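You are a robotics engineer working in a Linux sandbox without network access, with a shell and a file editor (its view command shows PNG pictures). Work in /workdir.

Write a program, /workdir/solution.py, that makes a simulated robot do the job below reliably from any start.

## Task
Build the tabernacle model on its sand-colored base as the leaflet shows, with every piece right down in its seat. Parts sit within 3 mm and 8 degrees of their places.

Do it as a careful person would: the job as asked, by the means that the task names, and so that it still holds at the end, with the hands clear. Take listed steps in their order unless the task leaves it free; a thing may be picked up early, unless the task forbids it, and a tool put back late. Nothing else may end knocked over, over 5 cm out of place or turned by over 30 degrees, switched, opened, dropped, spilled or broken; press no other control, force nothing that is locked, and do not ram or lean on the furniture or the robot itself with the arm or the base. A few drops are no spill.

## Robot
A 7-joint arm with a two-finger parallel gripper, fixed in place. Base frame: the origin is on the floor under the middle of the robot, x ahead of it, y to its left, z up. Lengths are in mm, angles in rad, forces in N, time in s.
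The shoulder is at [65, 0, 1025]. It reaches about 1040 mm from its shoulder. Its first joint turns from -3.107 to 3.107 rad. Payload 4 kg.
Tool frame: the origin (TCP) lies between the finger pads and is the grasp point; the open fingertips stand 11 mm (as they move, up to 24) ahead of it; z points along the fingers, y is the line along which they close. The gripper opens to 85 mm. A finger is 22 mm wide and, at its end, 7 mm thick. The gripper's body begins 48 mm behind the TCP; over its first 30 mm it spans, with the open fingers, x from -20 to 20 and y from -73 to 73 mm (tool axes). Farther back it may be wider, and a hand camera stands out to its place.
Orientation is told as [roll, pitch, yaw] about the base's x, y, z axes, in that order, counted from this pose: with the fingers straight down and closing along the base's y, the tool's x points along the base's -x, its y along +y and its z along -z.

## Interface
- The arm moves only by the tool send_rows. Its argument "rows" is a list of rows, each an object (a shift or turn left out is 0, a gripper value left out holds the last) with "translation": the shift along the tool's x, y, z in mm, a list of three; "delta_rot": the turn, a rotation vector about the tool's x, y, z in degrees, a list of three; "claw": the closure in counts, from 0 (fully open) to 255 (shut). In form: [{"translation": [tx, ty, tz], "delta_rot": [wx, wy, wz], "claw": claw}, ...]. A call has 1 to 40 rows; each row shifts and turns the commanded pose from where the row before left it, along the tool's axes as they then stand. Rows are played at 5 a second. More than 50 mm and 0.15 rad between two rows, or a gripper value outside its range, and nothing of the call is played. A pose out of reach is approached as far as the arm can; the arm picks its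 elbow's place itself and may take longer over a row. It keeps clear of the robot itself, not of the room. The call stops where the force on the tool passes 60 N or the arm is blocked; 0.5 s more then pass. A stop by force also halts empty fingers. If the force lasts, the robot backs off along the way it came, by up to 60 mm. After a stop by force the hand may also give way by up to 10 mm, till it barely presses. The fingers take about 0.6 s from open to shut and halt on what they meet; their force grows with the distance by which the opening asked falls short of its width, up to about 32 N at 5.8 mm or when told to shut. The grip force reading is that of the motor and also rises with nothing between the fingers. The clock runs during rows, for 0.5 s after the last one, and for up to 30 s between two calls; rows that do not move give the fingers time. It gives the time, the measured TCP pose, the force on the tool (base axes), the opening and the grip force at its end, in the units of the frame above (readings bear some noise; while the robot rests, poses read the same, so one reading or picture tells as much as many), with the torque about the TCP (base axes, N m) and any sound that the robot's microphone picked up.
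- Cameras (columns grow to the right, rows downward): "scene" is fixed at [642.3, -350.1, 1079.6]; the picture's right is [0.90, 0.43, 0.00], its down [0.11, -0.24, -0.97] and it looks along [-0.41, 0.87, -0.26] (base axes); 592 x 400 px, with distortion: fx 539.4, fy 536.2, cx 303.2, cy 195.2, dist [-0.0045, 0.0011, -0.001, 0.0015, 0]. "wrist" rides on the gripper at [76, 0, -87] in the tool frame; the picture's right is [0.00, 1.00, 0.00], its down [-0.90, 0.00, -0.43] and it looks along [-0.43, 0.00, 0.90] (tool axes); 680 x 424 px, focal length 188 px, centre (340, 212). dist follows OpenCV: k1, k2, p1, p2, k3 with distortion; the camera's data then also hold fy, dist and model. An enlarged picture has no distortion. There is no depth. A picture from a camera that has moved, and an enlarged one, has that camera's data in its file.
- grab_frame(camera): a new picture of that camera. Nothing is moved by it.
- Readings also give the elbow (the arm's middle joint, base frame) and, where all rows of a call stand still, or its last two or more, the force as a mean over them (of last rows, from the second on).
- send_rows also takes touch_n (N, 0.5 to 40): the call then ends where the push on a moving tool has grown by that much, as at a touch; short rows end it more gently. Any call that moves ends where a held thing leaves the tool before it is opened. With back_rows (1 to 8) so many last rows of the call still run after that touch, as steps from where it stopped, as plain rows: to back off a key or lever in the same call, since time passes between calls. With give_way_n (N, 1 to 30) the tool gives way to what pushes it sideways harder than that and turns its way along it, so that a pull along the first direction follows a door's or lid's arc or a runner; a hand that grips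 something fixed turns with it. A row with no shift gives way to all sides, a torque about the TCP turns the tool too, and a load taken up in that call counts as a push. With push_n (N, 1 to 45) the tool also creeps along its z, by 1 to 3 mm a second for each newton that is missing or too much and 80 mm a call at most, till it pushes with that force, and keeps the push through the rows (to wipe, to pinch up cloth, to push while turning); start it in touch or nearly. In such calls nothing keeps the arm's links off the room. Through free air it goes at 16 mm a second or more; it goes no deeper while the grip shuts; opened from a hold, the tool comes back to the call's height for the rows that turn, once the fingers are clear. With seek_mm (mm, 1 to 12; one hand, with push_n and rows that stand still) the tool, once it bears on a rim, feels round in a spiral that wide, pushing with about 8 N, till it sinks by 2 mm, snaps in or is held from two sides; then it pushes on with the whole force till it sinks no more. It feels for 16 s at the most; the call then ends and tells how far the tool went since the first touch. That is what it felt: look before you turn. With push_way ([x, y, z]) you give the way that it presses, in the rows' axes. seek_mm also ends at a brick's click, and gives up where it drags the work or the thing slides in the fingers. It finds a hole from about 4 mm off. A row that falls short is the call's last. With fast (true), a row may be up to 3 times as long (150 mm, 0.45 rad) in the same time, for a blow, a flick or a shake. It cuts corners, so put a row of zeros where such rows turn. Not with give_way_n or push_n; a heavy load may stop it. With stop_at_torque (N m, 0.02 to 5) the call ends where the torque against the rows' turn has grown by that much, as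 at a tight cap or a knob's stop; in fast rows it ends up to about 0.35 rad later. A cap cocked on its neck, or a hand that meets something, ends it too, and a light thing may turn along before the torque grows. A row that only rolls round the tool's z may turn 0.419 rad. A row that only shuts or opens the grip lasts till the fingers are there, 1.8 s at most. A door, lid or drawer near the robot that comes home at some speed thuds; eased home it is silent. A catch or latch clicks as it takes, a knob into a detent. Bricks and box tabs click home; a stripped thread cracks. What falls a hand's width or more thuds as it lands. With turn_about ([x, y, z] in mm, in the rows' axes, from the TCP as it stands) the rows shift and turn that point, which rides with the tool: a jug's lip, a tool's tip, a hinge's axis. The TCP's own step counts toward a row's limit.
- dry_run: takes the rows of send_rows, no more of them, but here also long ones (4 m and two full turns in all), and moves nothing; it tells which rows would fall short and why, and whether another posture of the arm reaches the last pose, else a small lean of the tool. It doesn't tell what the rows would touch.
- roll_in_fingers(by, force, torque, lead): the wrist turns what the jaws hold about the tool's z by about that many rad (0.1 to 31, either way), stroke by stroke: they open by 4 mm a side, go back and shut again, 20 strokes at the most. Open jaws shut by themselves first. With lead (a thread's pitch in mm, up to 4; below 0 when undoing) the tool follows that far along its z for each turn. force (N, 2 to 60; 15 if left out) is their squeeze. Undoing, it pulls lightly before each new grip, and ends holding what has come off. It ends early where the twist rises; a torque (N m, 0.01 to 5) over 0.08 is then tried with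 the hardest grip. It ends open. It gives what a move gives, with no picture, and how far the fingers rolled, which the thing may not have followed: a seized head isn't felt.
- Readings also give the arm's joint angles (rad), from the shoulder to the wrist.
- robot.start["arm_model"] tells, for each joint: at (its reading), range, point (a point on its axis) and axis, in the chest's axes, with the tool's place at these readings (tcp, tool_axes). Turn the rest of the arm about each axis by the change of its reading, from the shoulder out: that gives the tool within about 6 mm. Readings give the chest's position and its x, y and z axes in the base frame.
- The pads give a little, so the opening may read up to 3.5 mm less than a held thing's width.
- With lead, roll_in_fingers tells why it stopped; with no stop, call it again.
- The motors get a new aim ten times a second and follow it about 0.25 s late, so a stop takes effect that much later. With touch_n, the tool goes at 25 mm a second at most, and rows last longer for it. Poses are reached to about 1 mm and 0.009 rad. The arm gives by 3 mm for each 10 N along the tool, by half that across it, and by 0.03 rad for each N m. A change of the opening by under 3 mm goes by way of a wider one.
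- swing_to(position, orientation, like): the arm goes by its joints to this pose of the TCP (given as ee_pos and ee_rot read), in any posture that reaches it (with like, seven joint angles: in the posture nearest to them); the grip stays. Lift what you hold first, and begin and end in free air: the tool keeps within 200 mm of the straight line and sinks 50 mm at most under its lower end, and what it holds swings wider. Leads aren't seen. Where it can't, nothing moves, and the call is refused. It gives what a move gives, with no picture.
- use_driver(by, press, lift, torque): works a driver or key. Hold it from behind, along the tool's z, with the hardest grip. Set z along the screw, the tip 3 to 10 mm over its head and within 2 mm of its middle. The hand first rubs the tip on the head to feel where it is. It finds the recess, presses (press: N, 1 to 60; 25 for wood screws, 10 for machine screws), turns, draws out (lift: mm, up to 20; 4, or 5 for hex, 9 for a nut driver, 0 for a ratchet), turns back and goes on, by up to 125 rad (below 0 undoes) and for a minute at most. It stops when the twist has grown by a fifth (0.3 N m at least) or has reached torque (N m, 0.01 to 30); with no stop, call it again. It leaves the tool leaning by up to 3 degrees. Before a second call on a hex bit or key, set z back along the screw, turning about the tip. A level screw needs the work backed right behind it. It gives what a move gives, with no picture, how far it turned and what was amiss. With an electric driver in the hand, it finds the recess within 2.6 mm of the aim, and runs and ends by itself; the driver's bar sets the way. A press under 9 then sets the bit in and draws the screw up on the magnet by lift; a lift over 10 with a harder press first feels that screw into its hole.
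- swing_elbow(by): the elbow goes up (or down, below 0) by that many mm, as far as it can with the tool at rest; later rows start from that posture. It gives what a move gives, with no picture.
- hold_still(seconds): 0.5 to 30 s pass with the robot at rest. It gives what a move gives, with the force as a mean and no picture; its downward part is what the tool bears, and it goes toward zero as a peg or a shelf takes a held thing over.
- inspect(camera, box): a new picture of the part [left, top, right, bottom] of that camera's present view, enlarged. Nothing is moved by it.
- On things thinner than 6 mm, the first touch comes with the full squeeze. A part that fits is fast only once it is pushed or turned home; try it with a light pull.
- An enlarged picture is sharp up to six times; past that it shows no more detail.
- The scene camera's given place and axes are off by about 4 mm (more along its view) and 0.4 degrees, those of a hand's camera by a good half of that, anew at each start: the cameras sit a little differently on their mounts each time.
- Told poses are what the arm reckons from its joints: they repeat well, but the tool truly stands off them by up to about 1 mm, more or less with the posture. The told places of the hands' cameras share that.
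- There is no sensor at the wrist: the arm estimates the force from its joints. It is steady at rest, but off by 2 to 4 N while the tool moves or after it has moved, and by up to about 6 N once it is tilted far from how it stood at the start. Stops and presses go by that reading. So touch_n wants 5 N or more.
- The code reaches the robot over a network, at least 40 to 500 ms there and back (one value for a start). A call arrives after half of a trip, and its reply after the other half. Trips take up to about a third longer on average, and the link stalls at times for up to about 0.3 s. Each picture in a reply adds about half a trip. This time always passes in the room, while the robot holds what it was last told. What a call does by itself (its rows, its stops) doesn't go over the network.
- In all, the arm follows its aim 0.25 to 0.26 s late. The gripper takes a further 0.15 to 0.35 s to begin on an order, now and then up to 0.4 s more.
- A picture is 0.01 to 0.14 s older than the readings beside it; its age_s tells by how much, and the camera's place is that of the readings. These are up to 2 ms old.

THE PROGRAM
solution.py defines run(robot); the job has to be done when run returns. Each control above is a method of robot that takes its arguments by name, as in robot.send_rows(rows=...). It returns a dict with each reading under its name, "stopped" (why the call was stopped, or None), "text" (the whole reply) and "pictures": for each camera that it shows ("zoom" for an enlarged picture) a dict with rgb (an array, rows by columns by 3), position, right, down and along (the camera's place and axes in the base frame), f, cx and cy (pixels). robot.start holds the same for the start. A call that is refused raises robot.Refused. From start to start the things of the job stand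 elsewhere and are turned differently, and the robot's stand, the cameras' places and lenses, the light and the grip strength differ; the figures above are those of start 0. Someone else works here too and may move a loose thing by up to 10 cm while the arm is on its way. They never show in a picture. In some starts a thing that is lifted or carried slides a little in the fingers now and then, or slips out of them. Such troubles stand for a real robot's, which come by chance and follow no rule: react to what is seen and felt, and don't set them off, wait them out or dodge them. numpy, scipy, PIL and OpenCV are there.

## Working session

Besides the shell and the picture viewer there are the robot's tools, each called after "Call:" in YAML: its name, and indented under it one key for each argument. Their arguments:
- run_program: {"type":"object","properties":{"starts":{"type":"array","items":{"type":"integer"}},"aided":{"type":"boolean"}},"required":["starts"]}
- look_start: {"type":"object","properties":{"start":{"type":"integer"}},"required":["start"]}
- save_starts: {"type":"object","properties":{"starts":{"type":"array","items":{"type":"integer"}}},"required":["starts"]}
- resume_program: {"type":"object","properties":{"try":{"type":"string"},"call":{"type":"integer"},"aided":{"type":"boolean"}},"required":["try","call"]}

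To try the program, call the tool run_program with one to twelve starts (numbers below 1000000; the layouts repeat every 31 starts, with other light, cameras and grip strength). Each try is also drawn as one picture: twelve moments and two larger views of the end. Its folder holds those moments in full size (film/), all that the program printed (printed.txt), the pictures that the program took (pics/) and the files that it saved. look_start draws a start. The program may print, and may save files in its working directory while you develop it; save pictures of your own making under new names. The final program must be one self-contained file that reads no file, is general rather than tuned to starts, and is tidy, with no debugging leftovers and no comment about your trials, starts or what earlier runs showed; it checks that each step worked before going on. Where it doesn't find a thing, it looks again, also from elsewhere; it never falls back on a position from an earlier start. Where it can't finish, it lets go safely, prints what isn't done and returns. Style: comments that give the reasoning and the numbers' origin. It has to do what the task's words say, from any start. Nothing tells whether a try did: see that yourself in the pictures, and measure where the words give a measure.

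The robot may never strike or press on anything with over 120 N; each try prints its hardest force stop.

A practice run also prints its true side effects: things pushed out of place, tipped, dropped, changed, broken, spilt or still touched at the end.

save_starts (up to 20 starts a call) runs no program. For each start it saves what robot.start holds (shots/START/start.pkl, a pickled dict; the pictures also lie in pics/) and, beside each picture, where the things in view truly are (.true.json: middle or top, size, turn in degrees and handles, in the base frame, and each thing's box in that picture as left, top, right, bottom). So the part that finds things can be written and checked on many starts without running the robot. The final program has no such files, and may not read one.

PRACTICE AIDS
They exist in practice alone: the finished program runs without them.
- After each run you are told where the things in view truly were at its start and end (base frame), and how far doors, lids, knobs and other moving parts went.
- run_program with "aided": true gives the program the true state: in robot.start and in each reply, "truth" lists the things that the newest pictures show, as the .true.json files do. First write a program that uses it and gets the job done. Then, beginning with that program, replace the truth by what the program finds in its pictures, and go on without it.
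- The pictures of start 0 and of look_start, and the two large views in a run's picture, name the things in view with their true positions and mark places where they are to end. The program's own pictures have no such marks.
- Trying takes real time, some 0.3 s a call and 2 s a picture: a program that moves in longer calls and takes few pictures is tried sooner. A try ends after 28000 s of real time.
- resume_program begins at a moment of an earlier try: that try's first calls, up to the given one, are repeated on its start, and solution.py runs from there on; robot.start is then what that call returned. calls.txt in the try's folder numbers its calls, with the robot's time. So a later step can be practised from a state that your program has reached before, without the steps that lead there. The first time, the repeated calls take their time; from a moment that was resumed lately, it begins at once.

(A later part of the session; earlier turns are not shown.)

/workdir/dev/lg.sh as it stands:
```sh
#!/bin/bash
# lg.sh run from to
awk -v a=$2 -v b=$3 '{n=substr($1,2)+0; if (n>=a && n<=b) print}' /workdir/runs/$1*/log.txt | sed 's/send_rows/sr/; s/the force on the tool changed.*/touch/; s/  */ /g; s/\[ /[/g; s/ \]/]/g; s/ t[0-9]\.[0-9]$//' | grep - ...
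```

Call:
run_program:
  starts: [0,1,2,4,5,7,8,9,10,11]
  aided: true

```text
start 0: the program ran to its end; ended at 786 s after 370 calls; force stops 0; side effects: none; picture: runs/013_start0/film.png
truly, at the start (base frame, mm): tabernacle base middle [354.0, 498.0, 749.0], turned -39.0 degrees; long wall middle [114.0, 630.0, 784.0], turned -46.0 degrees; long wall middle [144.0, 659.0, 784.0], turned -46.0 degrees; long wall middle [174.0, 688.0, 784.0], turned -46.0 degrees; long wall middle [204.0, 718.0, 784.0], turned -46.0 degrees; short wall middle [84.0, 600.0, 784.0], turned -46.0 degrees; pillar middle [492.0, 271.0, 786.0], turned -38.0 degrees; pillar middle [519.0, 305.0, 786.0], turned -38.0 degrees; veil middle [24.0, 541.0, 776.0], turned -46.0 degrees; pillar middle [546.0, 340.0, 786.0], turned -38.0 degrees; pillar middle [574.0, 375.0, 786.0], turned -38.0 degrees; door screen middle [54.0, 571.0, 776.0], turned -46.0 degrees; ark chest middle [309.0, 287.0, 755.0], turned 89.0 degrees; winged ark cover middle [150.0, 435.0, 755.0], turned -119.0 degrees; incense altar middle [241.0, 460.0, 760.0], turned -118.0 degrees; bronze altar middle [416.0, 141.0, 758.0], turned 102.0 degrees
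truly, at the end (base frame, mm): tabernacle base middle [354.0, 498.0, 749.0], turned -39.0 degrees; long wall middle [304.0, 599.0, 786.0], turned -39.0 degrees; long wall middle [383.0, 534.0, 786.0], turned 141.0 degrees; long wall middle [245.0, 528.0, 786.0], turned -39.0 degrees; long wall middle [324.0, 462.0, 786.0], turned 141.0 degrees; short wall middle [239.0, 592.0, 786.0], turned -130.0 degrees; pillar middle [309.0, 573.0, 788.0], turned -3.0 degrees; pillar middle [273.0, 527.0, 788.0], turned 8.0 degrees; veil middle [291.0, 550.0, 794.0], turned -130.0 degrees; pillar middle [404.0, 494.0, 788.0], turned -16.0 degrees; pillar middle [367.0, 449.0, 788.0], turned 19.0 degrees; door screen middle [386.0, 472.0, 794.0], turned -129.0 degrees; ark chest middle [264.0, 572.0, 763.0], turned 141.0 degrees; winged ark cover middle [264.0, 572.0, 787.0], turned 140.0 degrees; incense altar middle [314.0, 531.0, 768.0], turned -39.0 degrees; bronze altar middle [457.0, 413.0, 766.0], turned 141.0 degrees
[369] doubtful laver foot 0.5678546573797192
seated 19 calls 370 real 949 cpu 105

start 1: the program ran to its end; ended at 798 s after 467 calls; force stops 0; side effects: tb altar on the floor; picture: runs/013_start1/film.png
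truly, at the start (base frame, mm): tabernacle base middle [443.0, 508.0, 749.0], turned -49.0 degrees; long wall middle [214.0, 654.0, 784.0], turned -46.0 degrees; long wall middle [244.0, 684.0, 784.0], turned -46.0 degrees; long wall middle [274.0, 713.0, 784.0], turned -46.0 degrees; long wall middle [304.0, 743.0, 784.0], turned -46.0 degrees; short wall middle [184.0, 625.0, 784.0], turned -46.0 degrees; pillar middle [594.0, 306.0, 786.0], turned -44.0 degrees; pillar middle [625.0, 338.0, 786.0], turned -44.0 degrees; veil middle [124.0, 566.0, 776.0], turned -46.0 degrees; pillar middle [655.0, 369.0, 786.0], turned -44.0 degrees; pillar middle [686.0, 401.0, 786.0], turned -44.0 degrees; door screen middle [154.0, 596.0, 776.0], turned -46.0 degrees; ark chest middle [257.0, 464.0, 755.0], turned -48.0 degrees; winged ark cover middle [433.0, 357.0, 755.0], turned -146.0 degrees; incense altar middle [451.0, 310.0, 760.0], turned -112.0 degrees; bronze altar middle [497.0, 198.0, 758.0], turned 21.0 degrees
truly, at the end (base frame, mm): tabernacle base middle [443.0, 508.0, 749.0], turned -49.0 degrees; long wall middle [214.0, 654.0, 784.0], turned -46.0 degrees; long wall middle [244.0, 684.0, 784.0], turned -46.0 degrees; long wall middle [274.0, 713.0, 784.0], turned -46.0 degrees; long wall middle [304.0, 743.0, 784.0], turned -46.0 degrees; short wall middle [184.0, 625.0, 784.0], turned -46.0 degrees; pillar middle [411.0, 589.0, 788.0], turned -78.0 degrees; pillar middle [367.0, 550.0, 788.0], turned 6.0 degrees; veil middle [389.0, 570.0, 794.0], turned -138.0 degrees; pillar middle [492.0, 497.0, 788.0], turned -42.0 degrees; pillar middle [449.0, 458.0, 788.0], turned 5.0 degrees; door screen middle [470.0, 477.0, 794.0], turned -139.0 degrees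; ark chest middle [367.0, 595.0, 763.0], turned -49.0 degrees; winged ark cover middle [367.0, 595.0, 787.0], turned 132.0 degrees; incense altar middle [408.0, 548.0, 768.0], turned -49.0 degrees; bread table middle [456.0, 526.0, 766.0], turned -48.0 degrees
[244] bronze altar: the arm didn't arrive (stopped in row 8: the held thing left the tool; the comma
[291] bronze altar: it isn't in sight
[338] bronze altar: it isn't in sight
[380] bronze altar: it isn't in sight
[423] bronze altar: it isn't in sight
[466] bronze altar: it isn't in sight
[466] Stopped: the bronze altar could not be seated. Not done: bronze altar, laver foot, laver basin
seated 11 calls 467 real 1019 cpu 144

start 2: the program ran to its end; ended at 882 s after 388 calls; force stops 0; side effects: none; picture: runs/013_start2/film.png
truly, at the start (base frame, mm): tabernacle base middle [285.0, 477.0, 749.0], turned -46.0 degrees; long wall middle [83.0, 678.0, 784.0], turned -46.0 degrees; long wall middle [114.0, 707.0, 784.0], turned -46.0 degrees; long wall middle [144.0, 736.0, 784.0], turned -46.0 degrees; long wall middle [174.0, 765.0, 784.0], turned -46.0 degrees; short wall middle [53.0, 649.0, 784.0], turned -46.0 degrees; pillar middle [412.0, 307.0, 786.0], turned -54.0 degrees; pillar middle [448.0, 333.0, 786.0], turned -54.0 degrees; veil middle [-8.0, 591.0, 776.0], turned -46.0 degrees; pillar middle [484.0, 359.0, 786.0], turned -54.0 degrees; pillar middle [519.0, 385.0, 786.0], turned -54.0 degrees; door screen middle [22.0, 620.0, 776.0], turned -46.0 degrees; ark chest middle [137.0, 408.0, 755.0], turned -118.0 degrees; winged ark cover middle [228.0, 264.0, 755.0], turned 83.0 degrees; incense altar middle [90.0, 381.0, 760.0], turned 156.0 degrees; bronze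 altar middle [356.0, 133.0, 758.0], turned 129.0 degrees
truly, at the end (base frame, mm): tabernacle base middle [286.0, 477.0, 749.0], turned -46.0 degrees; long wall middle [248.0, 584.0, 786.0], turned -46.0 degrees; long wall middle [318.0, 510.0, 786.0], turned 134.0 degrees; long wall middle [181.0, 520.0, 786.0], turned 134.0 degrees; long wall middle [251.0, 446.0, 786.0], turned -46.0 degrees; short wall middle [183.0, 585.0, 786.0], turned -136.0 degrees; pillar middle [250.0, 557.0, 788.0], turned 31.0 degrees; pillar middle [208.0, 516.0, 788.0], turned -37.0 degrees; veil middle [229.0, 537.0, 794.0], turned -137.0 degrees; pillar middle [334.0, 468.0, 788.0], turned -29.0 degrees; pillar middle [293.0, 428.0, 788.0], turned -15.0 degrees; door screen middle [313.0, 448.0, 794.0], turned -136.0 degrees; ark chest middle [206.0, 561.0, 763.0], turned 134.0 degrees; winged ark cover middle [206.0, 561.0, 787.0], turned 134.0 degrees; incense altar middle [249.0, 516.0, 768.0], turned -136.0 degrees; bronze altar middle [378.0, 381.0, 766.0], turned 134.0 degrees
solution.py:772: RuntimeWarning: invalid value encountered in sqrt
  score = fit.support * np.sqrt(overlap(view, shape, fit.pose, others)) - handicap
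[387] doubtful laver foot 0.7971159077266728
seated 19 calls 388 real 1079 cpu 126

start 4: the program ran to its end; ended at 763 s after 374 calls; force stops 0; side effects: none; picture: runs/013_start4/film.png
truly, at the start (base frame, mm): tabernacle base middle [544.0, 23.0, 749.0], turned -90.0 degrees; long wall middle [493.0, 297.0, 784.0], turned -90.0 degrees; long wall middle [535.0, 297.0, 784.0], turned -90.0 degrees; long wall middle [577.0, 297.0, 784.0], turned -90.0 degrees; long wall middle [619.0, 297.0, 784.0], turned -90.0 degrees; short wall middle [451.0, 298.0, 784.0], turned -90.0 degrees; pillar middle [575.0, -208.0, 786.0], turned -88.0 degrees; pillar middle [619.0, -207.0, 786.0], turned -88.0 degrees; veil middle [367.0, 298.0, 776.0], turned -90.0 degrees; pillar middle [663.0, -205.0, 786.0], turned -88.0 degrees; pillar middle [707.0, -203.0, 786.0], turned -88.0 degrees; door screen middle [409.0, 298.0, 776.0], turned -90.0 degrees; ark chest middle [393.0, 80.0, 755.0], turned 32.0 degrees; winged ark cover middle [648.0, -10.0, 755.0], turned -168.0 degrees; incense altar middle [382.0, 138.0, 760.0], turned -123.0 degrees; bronze altar middle [352.0, -203.0, 758.0], turned 76.0 degrees
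truly, at the end (base frame, mm): tabernacle base middle [544.0, 23.0, 749.0], turned -90.0 degrees; long wall middle [591.0, 126.0, 786.0], turned -90.0 degrees; long wall middle [591.0, 23.0, 786.0], turned 90.0 degrees; long wall middle [499.0, 127.0, 786.0], turned -90.0 degrees; long wall middle [499.0, 24.0, 786.0], turned 90.0 degrees; short wall middle [545.0, 172.0, 786.0], turned 180.0 degrees; pillar middle [574.0, 105.0, 788.0], turned -115.0 degrees; pillar middle [516.0, 105.0, 788.0], turned -40.0 degrees; veil middle [546.0, 105.0, 794.0], turned -180.0 degrees; pillar middle [573.0, -18.0, 788.0], turned -68.0 degrees; pillar middle [516.0, -18.0, 788.0], turned -20.0 degrees; door screen middle [544.0, -18.0, 794.0], turned 179.0 degrees; ark chest middle [545.0, 139.0, 763.0], turned 90.0 degrees; winged ark cover middle [545.0, 139.0, 787.0], turned -91.0 degrees; incense altar middle [545.0, 76.0, 768.0], turned -91.0 degrees; bronze altar middle [544.0, -111.0, 766.0], turned 90.0 degrees
[373] doubtful laver foot 0.8614436252043697
seated 19 calls 374 real 1003 cpu 101

start 5: the program ran to its end; ended at 1355 s after 614 calls; force stops 0; side effects: none; picture: runs/013_start5/film.png
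truly, at the start (base frame, mm): tabernacle base middle [445.0, 343.0, 749.0], turned -48.0 degrees; long wall middle [240.0, 548.0, 784.0], turned -43.0 degrees; long wall middle [269.0, 579.0, 784.0], turned -43.0 degrees; long wall middle [298.0, 609.0, 784.0], turned -43.0 degrees; long wall middle [326.0, 640.0, 784.0], turned -43.0 degrees; short wall middle [211.0, 518.0, 784.0], turned -43.0 degrees; pillar middle [569.0, 127.0, 786.0], turned -55.0 degrees; pillar middle [605.0, 152.0, 786.0], turned -55.0 degrees; veil middle [153.0, 456.0, 776.0], turned -43.0 degrees; pillar middle [641.0, 178.0, 786.0], turned -55.0 degrees; pillar middle [677.0, 203.0, 786.0], turned -55.0 degrees; door screen middle [182.0, 487.0, 776.0], turned -43.0 degrees; ark chest middle [190.0, 319.0, 755.0], turned 2.0 degrees; winged ark cover middle [324.0, 281.0, 755.0], turned 9.0 degrees; incense altar middle [307.0, 172.0, 760.0], turned 152.0 degrees; bronze altar middle [431.0, 145.0, 758.0], turned -156.0 degrees
truly, at the end (base frame, mm): tabernacle base middle [445.0, 343.0, 749.0], turned -48.0 degrees; long wall middle [410.0, 450.0, 786.0], turned -48.0 degrees; long wall middle [479.0, 374.0, 786.0], turned 132.0 degrees; long wall middle [342.0, 388.0, 786.0], turned -48.0 degrees; long wall middle [455.0, 610.0, 778.0], turned 61.0 degrees; short wall middle [346.0, 453.0, 786.0], turned -138.0 degrees; pillar middle [411.0, 423.0, 788.0], turned -73.0 degrees; pillar middle [368.0, 384.0, 788.0], turned 4.0 degrees; veil middle [389.0, 404.0, 794.0], turned -138.0 degrees; pillar middle [451.0, 293.0, 788.0], turned 123.0 degrees; pillar middle [494.0, 332.0, 788.0], turned -30.0 degrees; door screen middle [473.0, 312.0, 794.0], turned -138.0 degrees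; ark chest middle [367.0, 429.0, 763.0], turned -48.0 degrees; winged ark cover middle [367.0, 430.0, 787.0], turned -48.0 degrees; incense altar middle [409.0, 381.0, 768.0], turned -138.0 degrees; bronze altar middle [535.0, 243.0, 766.0], turned -138.0 degrees
[156] pillar: the arm didn't arrive (stopped in row 13: the held thing left the tool; the commanded 
[194] pillar: it won't go down into its seat
[263] pillar: it won't go down into its seat
[292] pillar: it won't go down into its seat
[377] laver foot: the fingers closed to 0.0 mm instead of 16.5
[388] laver foot: it wasn't where it had been
[509] long wall: the base isn't where it was
[516] long wall: the base isn't in sight
[528] long wall: the base isn't in sight
[536] long wall: the base isn't in sight
[549] long wall: the arm didn't arrive (stopped in row 19: the held thing left the tool; the command
[613] long wall: it wasn't where it had been
[613] Stopped: the long wall could not be seated. Not done: long wall
seated 18 calls 614 real 1724 cpu 170

start 7: the program ran to its end; ended at 895 s after 429 calls; force stops 0; side effects: none; picture: runs/013_start7/film.png
truly, at the start (base frame, mm): tabernacle base middle [542.0, 499.0, 749.0], turned -42.0 degrees; long wall middle [273.0, 635.0, 784.0], turned -45.0 degrees; long wall middle [302.0, 665.0, 784.0], turned -45.0 degrees; long wall middle [332.0, 695.0, 784.0], turned -45.0 degrees; long wall middle [361.0, 725.0, 784.0], turned -45.0 degrees; short wall middle [243.0, 605.0, 784.0], turned -45.0 degrees; pillar middle [632.0, 268.0, 786.0], turned -41.0 degrees; pillar middle [661.0, 302.0, 786.0], turned -41.0 degrees; veil middle [185.0, 545.0, 776.0], turned -45.0 degrees; pillar middle [689.0, 335.0, 786.0], turned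 -41.0 degrees; pillar middle [718.0, 368.0, 786.0], turned -41.0 degrees; door screen middle [214.0, 575.0, 776.0], turned -45.0 degrees; ark chest middle [345.0, 331.0, 755.0], turned -162.0 degrees; winged ark cover middle [448.0, 412.0, 755.0], turned 90.0 degrees; incense altar middle [328.0, 423.0, 760.0], turned -175.0 degrees; bronze altar middle [393.0, 467.0, 758.0], turned -177.0 degrees
truly, at the end (base frame, mm): tabernacle base middle [540.0, 497.0, 749.0], turned -43.0 degrees; long wall middle [497.0, 601.0, 786.0], turned -43.0 degrees; long wall middle [571.0, 531.0, 786.0], turned 137.0 degrees; long wall middle [434.0, 534.0, 786.0], turned 137.0 degrees; long wall middle [507.0, 464.0, 786.0], turned 137.0 degrees; short wall middle [432.0, 599.0, 786.0], turned -133.0 degrees; pillar middle [500.0, 574.0, 788.0], turned -46.0 degrees; pillar middle [461.0, 532.0, 788.0], turned 11.0 degrees; veil middle [480.0, 553.0, 794.0], turned -133.0 degrees; pillar middle [589.0, 489.0, 788.0], turned -8.0 degrees; pillar middle [550.0, 448.0, 788.0], turned 22.0 degrees; door screen middle [570.0, 469.0, 794.0], turned -133.0 degrees; ark chest middle [456.0, 576.0, 763.0], turned 137.0 degrees; winged ark cover middle [456.0, 576.0, 787.0], turned 137.0 degrees; incense altar middle [502.0, 533.0, 768.0], turned -133.0 degrees; bronze altar middle [637.0, 405.0, 766.0], turned 136.0 degrees
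[169] pillar: the arm didn't arrive (it fell short)
[245] bronze altar: the arm didn't arrive (it fell short)
[339] long wall: it doesn't sit right after the release
[362] long wall: it doesn't sit right after the release
[428] doubtful laver foot 0.8629633924304468
seated 19 calls 429 real 1163 cpu 125

start 8: the program ran to its end; ended at 888 s after 397 calls; force stops 0; side effects: none; picture: runs/013_start8/film.png
truly, at the start (base frame, mm): tabernacle base middle [359.0, 412.0, 749.0], turned -45.0 degrees; long wall middle [100.0, 541.0, 784.0], turned -47.0 degrees; long wall middle [131.0, 569.0, 784.0], turned -47.0 degrees; long wall middle [161.0, 598.0, 784.0], turned -47.0 degrees; long wall middle [192.0, 627.0, 784.0], turned -47.0 degrees; short wall middle [69.0, 512.0, 784.0], turned -47.0 degrees; pillar middle [525.0, 176.0, 786.0], turned -31.0 degrees; pillar middle [548.0, 213.0, 786.0], turned -31.0 degrees; veil middle [8.0, 455.0, 776.0], turned -47.0 degrees; pillar middle [571.0, 251.0, 786.0], turned -31.0 degrees; pillar middle [593.0, 289.0, 786.0], turned -31.0 degrees; door screen middle [38.0, 484.0, 776.0], turned -47.0 degrees; ark chest middle [217.0, 352.0, 755.0], turned -120.0 degrees; winged ark cover middle [170.0, 394.0, 755.0], turned 47.0 degrees; incense altar middle [153.0, 326.0, 760.0], turned -106.0 degrees; bronze altar middle [311.0, 201.0, 758.0], turned 56.0 degrees
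truly, at the end (base frame, mm): tabernacle base middle [359.0, 412.0, 749.0], turned -45.0 degrees; long wall middle [319.0, 517.0, 786.0], turned -45.0 degrees; long wall middle [391.0, 445.0, 786.0], turned 135.0 degrees; long wall middle [254.0, 452.0, 786.0], turned -45.0 degrees; long wall middle [326.0, 380.0, 786.0], turned 135.0 degrees; short wall middle [254.0, 517.0, 786.0], turned -135.0 degrees; pillar middle [322.0, 490.0, 788.0], turned -48.0 degrees; pillar middle [281.0, 449.0, 788.0], turned 10.0 degrees; veil middle [302.0, 470.0, 794.0], turned -135.0 degrees; pillar middle [409.0, 403.0, 788.0], turned -14.0 degrees; pillar middle [368.0, 362.0, 788.0], turned 21.0 degrees; door screen middle [389.0, 383.0, 794.0], turned -135.0 degrees; ark chest middle [277.0, 494.0, 763.0], turned 136.0 degrees; winged ark cover middle [278.0, 494.0, 787.0], turned -45.0 degrees; incense altar middle [322.0, 449.0, 768.0], turned -45.0 degrees; bronze altar middle [454.0, 317.0, 766.0], turned 45.0 degrees
[373] long wall: the base isn't where it was
[396] doubtful laver foot 0.8736139115200882
seated 19 calls 397 real 1116 cpu 167

start 9: the program ran to its end; ended at 977 s after 443 calls; force stops 0; side effects: none; picture: runs/013_start9/film.png
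truly, at the start (base frame, mm): tabernacle base middle [396.0, 497.0, 749.0], turned -42.0 degrees; long wall middle [164.0, 632.0, 784.0], turned -44.0 degrees; long wall middle [194.0, 663.0, 784.0], turned -44.0 degrees; long wall middle [223.0, 693.0, 784.0], turned -44.0 degrees; long wall middle [252.0, 723.0, 784.0], turned -44.0 degrees; short wall middle [135.0, 602.0, 784.0], turned -44.0 degrees; pillar middle [532.0, 260.0, 786.0], turned -30.0 degrees; pillar middle [554.0, 298.0, 786.0], turned -30.0 degrees; veil middle [77.0, 542.0, 776.0], turned -44.0 degrees; pillar middle [576.0, 336.0, 786.0], turned -30.0 degrees; pillar middle [598.0, 375.0, 786.0], turned -30.0 degrees; door screen middle [106.0, 572.0, 776.0], turned -44.0 degrees; ark chest middle [178.0, 505.0, 755.0], turned 21.0 degrees; winged ark cover middle [218.0, 361.0, 755.0], turned -49.0 degrees; incense altar middle [268.0, 253.0, 760.0], turned -137.0 degrees; bronze altar middle [363.0, 295.0, 758.0], turned -40.0 degrees
truly, at the end (base frame, mm): tabernacle base middle [395.0, 496.0, 749.0], turned -42.0 degrees; long wall middle [350.0, 599.0, 786.0], turned -42.0 degrees; long wall middle [425.0, 531.0, 786.0], turned 138.0 degrees; long wall middle [221.0, 695.0, 790.0], turned -45.0 degrees; long wall middle [251.0, 724.0, 784.0], turned -44.0 degrees; short wall middle [286.0, 597.0, 786.0], turned -132.0 degrees; pillar middle [354.0, 572.0, 788.0], turned 2.0 degrees; pillar middle [315.0, 530.0, 788.0], turned 12.0 degrees; veil middle [334.0, 552.0, 794.0], turned -133.0 degrees; pillar middle [445.0, 490.0, 788.0], turned -21.0 degrees; pillar middle [406.0, 447.0, 788.0], turned 17.0 degrees; door screen middle [425.0, 469.0, 794.0], turned -133.0 degrees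; ark chest middle [310.0, 574.0, 763.0], turned -43.0 degrees; winged ark cover middle [310.0, 575.0, 787.0], turned -42.0 degrees; incense altar middle [356.0, 532.0, 768.0], turned -43.0 degrees; bronze altar middle [495.0, 406.0, 766.0], turned -132.0 degrees
[247] bronze altar: the arm didn't arrive (it fell short)
[313] short wall: the arm didn't arrive (stopped in row 7: the held thing left the tool; the command
[399] long wall: it won't go down into its seat
[406] long wall: the base isn't in sight
[418] long wall: the base isn't in sight
[426] long wall: the base isn't in sight
[434] long wall: the base isn't in sight
[442] long wall: the base isn't in sight
[442] Stopped: the long wall could not be seated. Not done: long wall, long wall
seated 17 calls 443 real 1365 cpu 121

start 10: the program ran to its end; ended at 833 s after 366 calls; force stops 0; side effects: none; picture: runs/013_start10/film.png
truly, at the start (base frame, mm): tabernacle base middle [487.0, 466.0, 749.0], turned -46.0 degrees; long wall middle [242.0, 587.0, 784.0], turned -51.0 degrees; long wall middle [275.0, 613.0, 784.0], turned -51.0 degrees; long wall middle [308.0, 640.0, 784.0], turned -51.0 degrees; long wall middle [340.0, 666.0, 784.0], turned -51.0 degrees; short wall middle [210.0, 560.0, 784.0], turned -51.0 degrees; pillar middle [636.0, 241.0, 786.0], turned -46.0 degrees; pillar middle [668.0, 272.0, 786.0], turned -46.0 degrees; veil middle [145.0, 507.0, 776.0], turned -51.0 degrees; pillar middle [699.0, 302.0, 786.0], turned -46.0 degrees; pillar middle [731.0, 333.0, 786.0], turned -46.0 degrees; door screen middle [177.0, 534.0, 776.0], turned -51.0 degrees; ark chest middle [250.0, 430.0, 755.0], turned -51.0 degrees; winged ark cover middle [308.0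, 345.0, 755.0], turned -31.0 degrees; incense altar middle [566.0, 234.0, 760.0], turned -127.0 degrees; bronze altar middle [551.0, 112.0, 758.0], turned -31.0 degrees
truly, at the end (base frame, mm): tabernacle base middle [486.0, 466.0, 749.0], turned -46.0 degrees; long wall middle [447.0, 572.0, 786.0], turned -46.0 degrees; long wall middle [519.0, 499.0, 786.0], turned 134.0 degrees; long wall middle [381.0, 507.0, 786.0], turned -46.0 degrees; long wall middle [453.0, 434.0, 786.0], turned -46.0 degrees; short wall middle [382.0, 571.0, 786.0], turned -136.0 degrees; pillar middle [449.0, 545.0, 788.0], turned -60.0 degrees; pillar middle [408.0, 504.0, 788.0], turned 5.0 degrees; veil middle [429.0, 525.0, 794.0], turned -136.0 degrees; pillar middle [536.0, 457.0, 788.0], turned -33.0 degrees; pillar middle [494.0, 416.0, 788.0], turned 8.0 degrees; door screen middle [515.0, 437.0, 794.0], turned -136.0 degrees; ark chest middle [405.0, 549.0, 763.0], turned -45.0 degrees; winged ark cover middle [406.0, 549.0, 787.0], turned -46.0 degrees; incense altar middle [450.0, 504.0, 768.0], turned -46.0 degrees; bronze altar middle [580.0, 370.0, 766.0], turned 45.0 degrees
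solution.py:772: RuntimeWarning: invalid value encountered in sqrt
  score = fit.support * np.sqrt(overlap(view, shape, fit.pose, others)) - handicap
[365] doubtful laver foot 0.8687325813546483
seated 19 calls 366 real 994 cpu 107

start 11: the program ran to its end; ended at 818 s after 398 calls; force stops 0; side effects: none; picture: runs/013_start11/film.png
truly, at the start (base frame, mm): tabernacle base middle [376.0, 562.0, 749.0], turned -39.0 degrees; long wall middle [160.0, 709.0, 784.0], turned -51.0 degrees; long wall middle [193.0, 735.0, 784.0], turned -51.0 degrees; long wall middle [225.0, 761.0, 784.0], turned -51.0 degrees; long wall middle [258.0, 788.0, 784.0], turned -51.0 degrees; short wall middle [127.0, 682.0, 784.0], turned -51.0 degrees; pillar middle [477.0, 354.0, 786.0], turned -46.0 degrees; pillar middle [509.0, 385.0, 786.0], turned -46.0 degrees; veil middle [62.0, 630.0, 776.0], turned -51.0 degrees; pillar middle [541.0, 415.0, 786.0], turned -46.0 degrees; pillar middle [572.0, 446.0, 786.0], turned -46.0 degrees; door screen middle [94.0, 656.0, 776.0], turned -51.0 degrees; ark chest middle [186.0, 574.0, 755.0], turned -132.0 degrees; winged ark cover middle [265.0, 311.0, 755.0], turned 8.0 degrees; incense altar middle [161.0, 449.0, 760.0], turned 124.0 degrees; bronze altar middle [446.0, 227.0, 758.0], turned 62.0 degrees
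truly, at the end (base frame, mm): tabernacle base middle [377.0, 562.0, 749.0], turned -39.0 degrees; long wall middle [164.0, 696.0, 790.0], turned -52.0 degrees; long wall middle [195.0, 734.0, 784.0], turned -51.0 degrees; long wall middle [227.0, 760.0, 784.0], turned -51.0 degrees; long wall middle [260.0, 787.0, 784.0], turned -51.0 degrees; short wall middle [262.0, 656.0, 786.0], turned -129.0 degrees; pillar middle [331.0, 636.0, 788.0], turned -73.0 degrees; pillar middle [292.0, 594.0, 788.0], turned 0.0 degrees; veil middle [311.0, 616.0, 794.0], turned -137.0 degrees; pillar middle [427.0, 558.0, 788.0], turned -26.0 degrees; pillar middle [390.0, 514.0, 788.0], turned 8.0 degrees; door screen middle [408.0, 536.0, 794.0], turned -129.0 degrees; ark chest middle [287.0, 635.0, 763.0], turned 141.0 degrees; winged ark cover middle [287.0, 635.0, 787.0], turned -39.0 degrees; incense altar middle [335.0, 596.0, 768.0], turned -129.0 degrees; bronze altar middle [481.0, 477.0, 766.0], turned 141.0 degrees
[40] ark chest: it wasn't where it had been
[334] long wall: it won't go down into its seat
[342] long wall: the arm didn't arrive (stopped in row 20: the force on the tool changed by as much 
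[358] long wall: it wasn't where it had been
[371] long wall: it wasn't where it had been
[384] long wall: it wasn't where it had been
[397] long wall: it wasn't where it had been
[397] Stopped: the long wall could not be seated. Not done: long wall, long wall, long wall, long wa
seated 15 calls 398 real 1050 cpu 131
```

```bash
cd /workdir; dev/lg.sh 013_start1/ 232 250 2>/dev/null; ls runs/ | grep 013; sed -i 's#runs/$1\*/log#runs/$1/log#' dev/lg.sh; dev/lg.sh 013_start1 232 250
```

```text
013_start0
013_start1
013_start10
013_start11
013_start2
013_start4
013_start5
013_start7
013_start8
013_start9
[232] sr 12 {'touch_n': 7} [469.0, 477.4, 830.1] F [1.1, 1.5, 3.3] w 12.9 q7 0.15 
[232] TRUE door screen [470. 477. 794.] -139.0 tilt 0
[233] held door screen 0.68 155 dfoot [0. -0. 0.09] drot [0. 0.06 -0.12]
[233] base 0.81 534 [-0.12 -0.15 -1.1 0.01 0.02 -0.01]
[233] misfit [0.4 -0.09 0.09] [-0.26 0.3 -0.09]
[234] sr 3 {} [468.4, 476.9, 827.9] F [0.4, 0.7, 0.5] w 19.6 q7 0.15 
[235] sr 10 {} [468.7, 476.8, 883.4] F [0.7, 0.5, -2.0] w 19.6 q7 0.12 
[236] base 0.77 610 [-0.07 0.15 -0.91 -0.06 0.03 0.02]
[236] misfit [0.19 -0.1 0.81] [-0.02 0.14 -0.1]
[236] CHECK door screen True 0.76 174
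[236] PLAN bronze altar cost 1.3 w38 tilt 0 slide 0 lean 0.0/0.0 t0.1 rt640 [497.1 198.61 738.85]
[237] sr 15 {} [497.0, 198.5, 831.6] F [-0.3, 1.1, 0.1] w 49.6 q7 0.417 
[238] match bronze altar 0.89 [495.97 197.2 738.41 -0.6 0.01 -159.12] moved [-1.13 -1.41]
[239] sr 2 {} [495.8, 196.9, 822.0] F [-0.8, 0.6, -0.6] w 49.6 q7 0.428 
[240] sr 13 {'touch_n': 7} [496.6, 198.1, 776.6] F [0.0, -0.4, -0.2] w 49.6 q7 0.457 
[241] sr 4 {} [496.2, 196.9, 775.7] F [0.4, 1.8, -0.5] w 49.6 q7 0.476 
[242] sr 3 {} [496.1, 197.0, 775.8] F [0.6, 1.7, -0.2] w 38.1 q7 0.476 
[243] sr 4 {'touch_n': 20} [496.4, 197.0, 791.4] F [-0.5, 1.0, -2.2] w 38.1 q7 0.457 
[243] TRUE bronze altar [498. 197. 774.] 22.0 tilt 0
[244] sr 13 {} [515.8, 267.3, 888.7] F [-0.9, 1.9, -1.7] w 0.0 q7 0.346 stopped in row 8: the held thing left the tool; the commanded pose is now the 
[244] TRUE bronze altar [700. 177. 49.] -32.0 tilt 62
[244] PRINT bronze altar: the arm didn't arrive (stopped in row 8: the held thing left the tool; the commanded pose is now the measured one)
[245] sr 3 {} [517.6, 263.8, 889.0] F [-0.3, 0.8, -0.5] w 8.1 q7 0.346 
[245] TRUE bronze altar [791. 235. 19.] 27.0 tilt 90
[246] sr 4 {} [517.6, 263.7, 889.0] F [0.0, 1.0, -0.6] w 8.1 q7 0.346 
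[247] sr 11 {} [420.0, 477.5, 1049.1] F [0.2, 1.0, -0.7] w 85.1 q7 0.182 
[249] base 0.34 867 [1.5 -0.15 0.37 0.8 -0.26 -0.33]
[249] base 0.69 865 [-2.12 -0.15 -0.52 -0.54 0.13 -0.3]
[250] sr 9 {} [454.7, 340.9, 882.2] F [0.4, 0.7, -0.4] w 85.1 q7 0.51 
```

View /workdir/runs/013_start1/film.png

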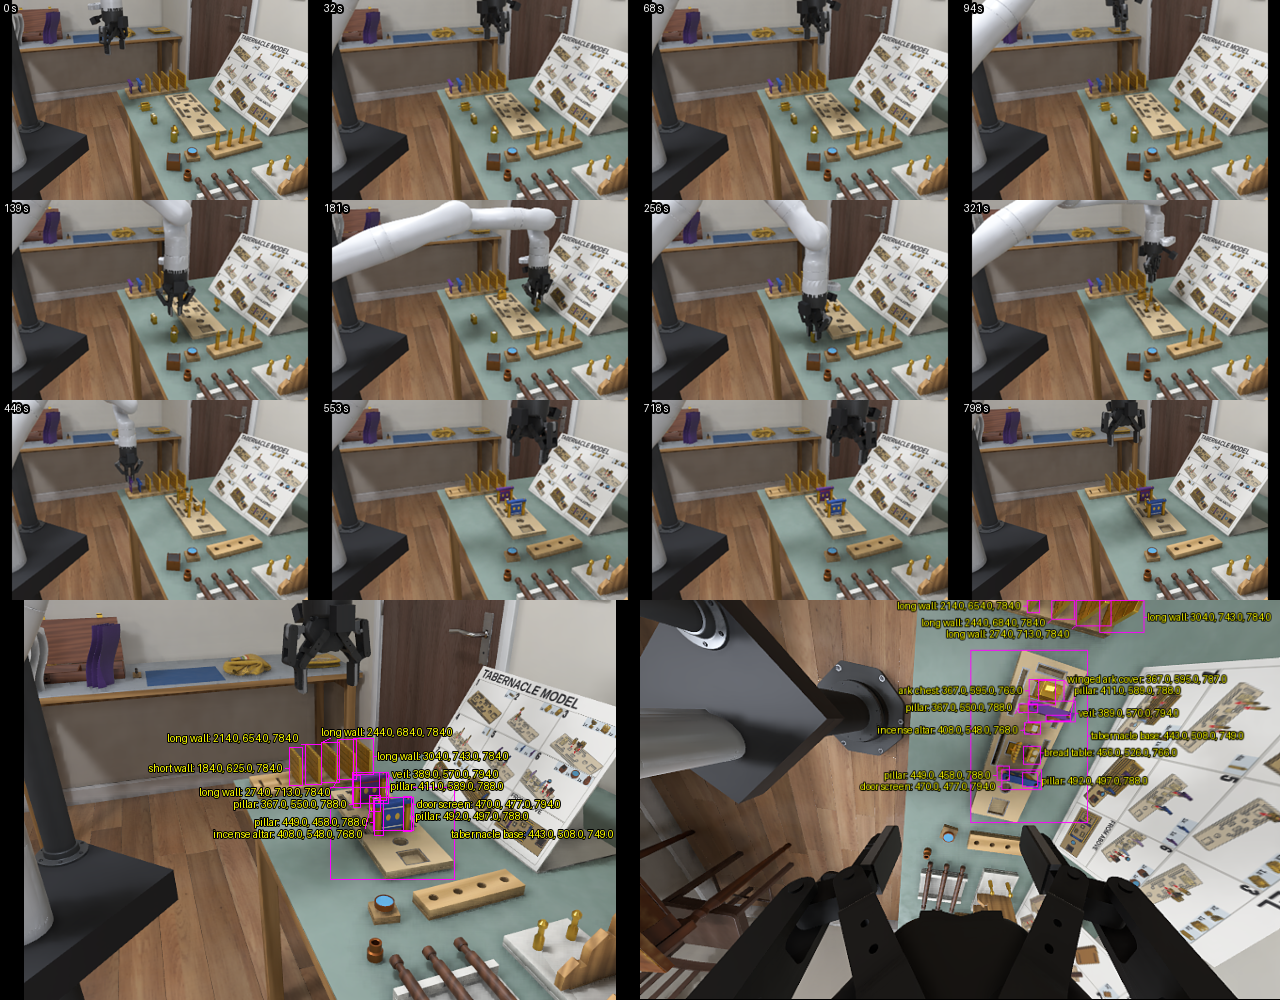

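```bash
cd /workdir; dev/lg.sh 013_start5 150 200 "  base"; echo; dev/lg.sh 013_start9 308 326 "  base"
```

```text
[150] match pillar 0.87 [640.59 176.88 746.47 -0.12 -0. -173.91] moved [0.19 -0.52]
[151] sr 2 {} [640.5, 176.4, 862.1] F [0.0, 2.0, -0.5] w 23.8 q7 0.213 
[152] sr 13 {'touch_n': 7} [640.9, 176.5, 816.7] F [0.1, 0.8, 0.8] w 23.8 q7 0.223 
[153] sr 4 {} [640.6, 177.4, 815.7] F [0.4, 1.5, 0.3] w 23.8 q7 0.223 
[154] sr 3 {} [640.6, 177.4, 815.8] F [0.2, 2.4, 0.4] w 11.9 q7 0.23 
[155] sr 4 {'touch_n': 20} [640.9, 176.8, 831.4] F [-1.0, 2.3, 0.7] w 11.9 q7 0.222 
[155] TRUE pillar [641. 177. 802.] -55.0 tilt 0
[156] sr 13 {} [494.1, 330.6, 922.4] F [-0.3, 2.3, 0.4] w 0.0 q7 0.421 stopped in row 13: the held thing left the tool; the commanded pose is now the 
[156] TRUE pillar [517. 315. 798.] -20.0 tilt 0
[156] PRINT pillar: the arm didn't arrive (stopped in row 13: the held thing left the tool; the commanded pose is now the measured one)
[157] sr 3 {} [494.1, 330.6, 922.4] F [-0.2, 2.3, 0.5] w 7.9 q7 0.421 
[158] sr 4 {} [494.1, 330.6, 922.5] F [0.1, 2.3, 0.5] w 7.9 q7 0.421 
[159] sr 7 {} [418.5, 317.0, 1050.3] F [0.1, 1.1, 0.8] w 85.3 q7 0.276 
[161] base 0.33 913 [0.15 -0.18 0.25 0.7 0.27 0.18]
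[161] base 0.74 935 [-0.19 -0.03 -0.49 -0.54 0.01 0.14]
[162] sr 8 {} [412.6, 269.4, 884.3] F [-0.7, 2.3, 1.9] w 85.3 q7 0.731 
[163] base 0.95 408 [-1.1 -0.74 -1.05 0.01 0.09 0.19]
[163] misfit [0.09 -0. 0.18] [0.08 -0. -0.]
[163] CHECK pillar False 0.09 132
[163] PLAN pillar cost 0.0 w12 tilt 0 slide 0 lean 0.0/0.0 t0.1 rt415 [676.44 202.57 746.46]
[164] sr 14 {} [676.9, 203.0, 870.7] F [0.7, 1.9, 0.6] w 23.8 q7 0.34 
[165] match pillar 0.86 [676.72 202.12 746.43 -0.07 -0.05 -162.07] moved [0.29 -0.46]
[166] sr 2 {} [676.9, 202.2, 862.4] F [0.0, 1.7, -0.1] w 24.1 q7 0.337 
[167] sr 13 {'touch_n': 7} [676.9, 202.0, 815.1] F [-0.1, 1.8, 1.0] w 23.8 q7 0.38 
[168] sr 3 {} [677.0, 202.1, 815.2] F [0.2, 2.0, 1.2] w 11.9 q7 0.38 
[169] sr 4 {'touch_n': 20} [676.8, 202.3, 831.2] F [1.3, 0.7, -1.1] w 11.9 q7 0.37 
[169] TRUE pillar [676. 203. 802.] -55.0 tilt 1
[170] sr 13 {} [493.4, 331.4, 920.2] F [0.0, 1.4, 0.9] w 11.9 q7 0.496 
[170] TRUE pillar [493. 331. 891.] -32.0 tilt 0
[171] held pillar 0.83 125 dfoot [-0.96 0.38 -0.16] drot [0.2 -0.7 -0.]
[171] base 0.82 592 [1.15 0.39 -0.69 -0.11 -0.04 -0.2]
[172] sr 2 {} [493.4, 331.4, 920.2] F [0.2, 1.4, 0.7] w 11.9 q7 0.496 
[173] sr 21 {'touch_n': 7} [493.4, 330.8, 832.3] F [-0.6, 0.6, -0.3] w 11.9 q7 0.565 
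[173] TRUE pillar [494. 331. 803.] -32.0 tilt 1
[174] held pillar 0.79 124 dfoot [0.05 0.11 0.1] drot [0.02 0.03 -0.01]
[174] base 0.77 500 [-0.17 -0.05 -0.62 -0.02 0.03 0.03]
[175] sr 3 {} [493.5, 330.7, 829.3] F [-0.5, 0.3, -0.4] w 11.9 q7 0.569 
[175] TRUE pillar [494. 331. 800.] -32.0 tilt 1
[176] sr 11 {'touch_n': 7} [492.9, 331.4, 819.2] F [-0.2, -1.3, -1.3] w 11.9 q7 0.569 stopped in row 10: touch
[176] TRUE pillar [493. 332. 790.] -32.0 tilt 1
[177] held pillar 0.82 99 dfoot [-0.01 0.05 0.01] drot [-0.02 -0.01 -0.]
[177] base 0.75 460 [0.28 0.06 -0.94 -0.01 0.07 0.]
[177] misfit [0.56 2.74 0.56] [-0.12 0.56 2.74]
[178] sr 6 {'push_n': 10, 'seek_mm': 2.5, 'push_way': [-0.015999317342071415, -0.00999855338280587, 0.9998220095471189]} [495.3, 333.5, 817.2] F [-1.3
[178] TRUE pillar [520. 315. 798.] -20.0 tilt 4
[178] TRUE pillar [495. 333. 788.] -31.0 tilt 3
[179] held pillar 0.75 101 dfoot [-0.05 -0.01 1.79] drot [-0.06 -0.01 -0.]
[179] base 0.75 435 [-0.31 -0.13 -0.73 -0.03 0.07 -0.01]
[179] misfit [3.59 -1.18 0.68] [-0.17 3.62 -1.18]
[180] sr 8 {} [494.2, 332.7, 828.0] F [0.7, 1.9, 0.5] w 11.9 q7 0.522 
[181] held pillar 0.73 101 dfoot [-0.02 0.04 0.] drot [-0.05 -0.01 -0.]
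[181] base 0.76 490 [-0.06 0.02 -0.72 -0.04 0.05 0.03]
[182] sr 4 {} [493.6, 331.0, 831.7] F [0.0, 2.0, -0.3] w 11.9 q7 0.524 
[183] sr 11 {'touch_n': 7} [493.3, 330.9, 826.8] F [-0.6, 0.3, -0.9] w 11.9 q7 0.525 stopped in row 7: touch
[183] TRUE pillar [493. 331. 798.] -32.0 tilt 4
[184] held pillar 0.74 101 dfoot [-0.02 0.1 0.77] drot [-0.05 -0.01 -0.]
[184] base 0.77 490 [0.1 0.04 -0.74 -0.03 0.05 -0.02]
[184] misfit [0.28 7.62 0.2] [0.04 -0.29 7.62]
[185] sr 6 {'push_n': 10, 'seek_mm': 2.5, 'push_way': [-0.008999878500492074, -0.0019999176672676816, 0.9999575003550404]} [492.1, 328.8, 825.6] F [1.
[186] held pillar 0.77 99 dfoot [0.01 0.06 -1.21] drot [-0.03 -0. -0.]
[186] base 0.77 478 [-0.08 -0.08 -0.93 0.02 0.04 -0.01]
[186] misfit [1.95 7.79 0.5] [0.86 -1.71 7.79]
[187] sr 5 {} [489.7, 327.5, 826.8] F [0.6, 2.3, 2.1] w 11.9 q7 0.518 
[187] TRUE pillar [490. 328. 799.] -31.0 tilt 4
[188] held pillar 0.77 99 dfoot [-0.02 0.03 -0.03] drot [-0.03 -0. -0.]
[188] base 0.77 461 [-0.07 0.03 -0.8 -0. 0.03 0.02]
[189] sr 5 {} [492.7, 331.1, 830.5] F [1.1, 3.1, 0.8] w 11.9 q7 0.508 
[189] TRUE pillar [492. 331. 803.] -31.0 tilt 4
[190] sr 11 {'touch_n': 7} [493.2, 331.3, 825.4] F [2.0, 1.1, 1.0] w 11.9 q7 0.508 stopped in row 7: touch
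[191] held pillar 0.77 99 dfoot [-0.01 0.06 0.06] drot [-0.03 -0.01 -0.]
[191] base 0.79 486 [0.19 0.01 -0.7 -0.03 0.04 0.]
[191] misfit [0.53 7.64 0.14] [-0.51 0.11 7.64]
[192] sr 6 {'push_n': 10, 'seek_mm': 2.5, 'push_way': [-0.010999778168008753, -0.0, 0.9999395006100392]} [491.6, 328.9, 824.2] F [2.3, 0.8, 9.3] w 11.
[193] held pillar 0.77 98 dfoot [0.01 0.08 -0.91] drot [-0.08 -0. -0.]
[193] base 0.78 477 [-0.06 0.07 -0.94 -0.01 0.06 0.01]
[193] misfit [2.3 7.25 0.4] [0.56 -2.21 7.25]
[194] sr 5 {} [488.5, 329.4, 826.1] F [-0.1, 2.3, -0.3] w 11.9 q7 0.494 
[194] PRINT pillar: it won't go down into its seat
[195] sr 13 {} [488.4, 329.4, 922.5] F [0.3, 1.8, -0.5] w 11.9 q7 0.431 
[195] TRUE pillar [488. 329. 896.] -30.0 tilt 4
[196] sr 15 {} [676.5, 203.3, 840.4] F [0.3, 0.2, 1.0] w 11.9 q7 0.298 
[196] TRUE pillar [676. 204. 814.] -56.0 tilt 4
[197] sr 17 {'touch_n': 7} [676.9, 203.6, 813.2] F [0.4, 1.4, 0.7] w 11.9 q7 0.319 
[197] TRUE pillar [677. 204. 787.] -56.0 tilt 4
[198] sr 3 {} [676.9, 203.6, 813.2] F [0.3, 1.3, 0.6] w 18.7 q7 0.319 
[198] TRUE pillar [674. 203. 786.] -56.0 tilt 0
[199] sr 10 {} [677.3, 203.6, 868.1] F [1.0, 0.1, -0.4] w 18.7 q7 0.288 
[200] sr 2 {} [676.9, 203.1, 876.7] F [-0.3, 0.4, -0.4] w 18.7 q7 0.283 

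[308] match short wall 0.76 [135.17 602.06 745.29 0.1 0.3 -44.01] moved [-0.05 0.02]
[309] sr 2 {} [135.8, 601.9, 877.4] F [0.7, 0.7, 0.9] w 19.1 q7 0.986 
[310] sr 13 {'touch_n': 7} [135.8, 602.6, 830.5] F [-0.1, 1.5, 0.8] w 19.1 q7 0.986 
[311] sr 3 {} [135.8, 602.6, 830.6] F [0.2, 1.8, 0.5] w 6.7 q7 0.986 
[312] sr 4 {'touch_n': 20} [135.8, 601.8, 846.1] F [-1.5, 0.2, -1.7] w 6.7 q7 0.983 
[312] TRUE short wall [136. 602. 799.] -44.0 tilt 1
[313] sr 20 {} [153.6, 603.3, 937.6] F [-1.2, -0.1, -1.6] w 0.0 q7 0.834 stopped in row 7: the held thing left the tool; the commanded pose is now the
[313] PRINT short wall: the arm didn't arrive (stopped in row 7: the held thing left the tool; the commanded pose is now the measured one)
[314] sr 3 {} [151.9, 603.4, 937.7] F [-1.0, 0.0, -0.6] w 8.0 q7 0.836 
[315] sr 4 {} [151.9, 603.4, 937.7] F [-0.6, -0.1, -0.2] w 8.0 q7 0.836 
[315] PLAN short wall cost 0.2 w6.7 tilt 0 slide 0 lean 0.0/0.0 t0.0 rt818 [135.17 602.06 745.29]
[316] sr 7 {} [136.0, 601.8, 885.2] F [0.1, 0.9, -0.7] w 18.9 q7 0.972 
[317] match short wall 0.79 [134.18 602.52 745.47 0.16 0.42 -43.64] moved [-0.99 0.46]
[318] sr 2 {} [134.2, 602.1, 877.2] F [-0.1, 0.9, -0.4] w 18.9 q7 0.983 
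[319] sr 13 {'touch_n': 7} [134.5, 602.3, 830.5] F [-0.7, 1.1, 1.2] w 18.9 q7 0.983 
[320] sr 3 {} [134.4, 602.3, 830.6] F [-0.7, 1.0, 0.6] w 6.7 q7 0.976 
[321] sr 4 {'touch_n': 20} [135.3, 601.7, 846.4] F [0.3, 0.0, -1.5] w 6.7 q7 0.986 
[322] sr 20 {} [284.9, 597.7, 936.1] F [-2.3, -0.5, -0.1] w 6.7 q7 -0.222 
[322] TRUE short wall [286. 598. 890.] -132.0 tilt 0
[323] held short wall 0.80 144 dfoot [0.14 -0.21 0.4] drot [-0.05 0.09 0.05]
[323] base 0.75 613 [-0.87 0.57 0.17 0.03 0.1 -0.09]
[324] sr 2 {} [284.9, 597.7, 936.1] F [-2.6, -0.4, -0.2] w 6.7 q7 -0.222 
[325] sr 21 {'touch_n': 7} [285.3, 596.8, 848.2] F [-0.3, 0.3, 0.1] w 6.7 q7 -0.19 
[325] TRUE short wall [286. 597. 801.] -133.0 tilt 0
[326] held short wall 0.82 143 dfoot [0. -0.03 0.11] drot [-0.01 -0.02 0.05]
[326] base 0.74 476 [0.72 -0.31 -0.81 0.14 0.08 0.07]
```

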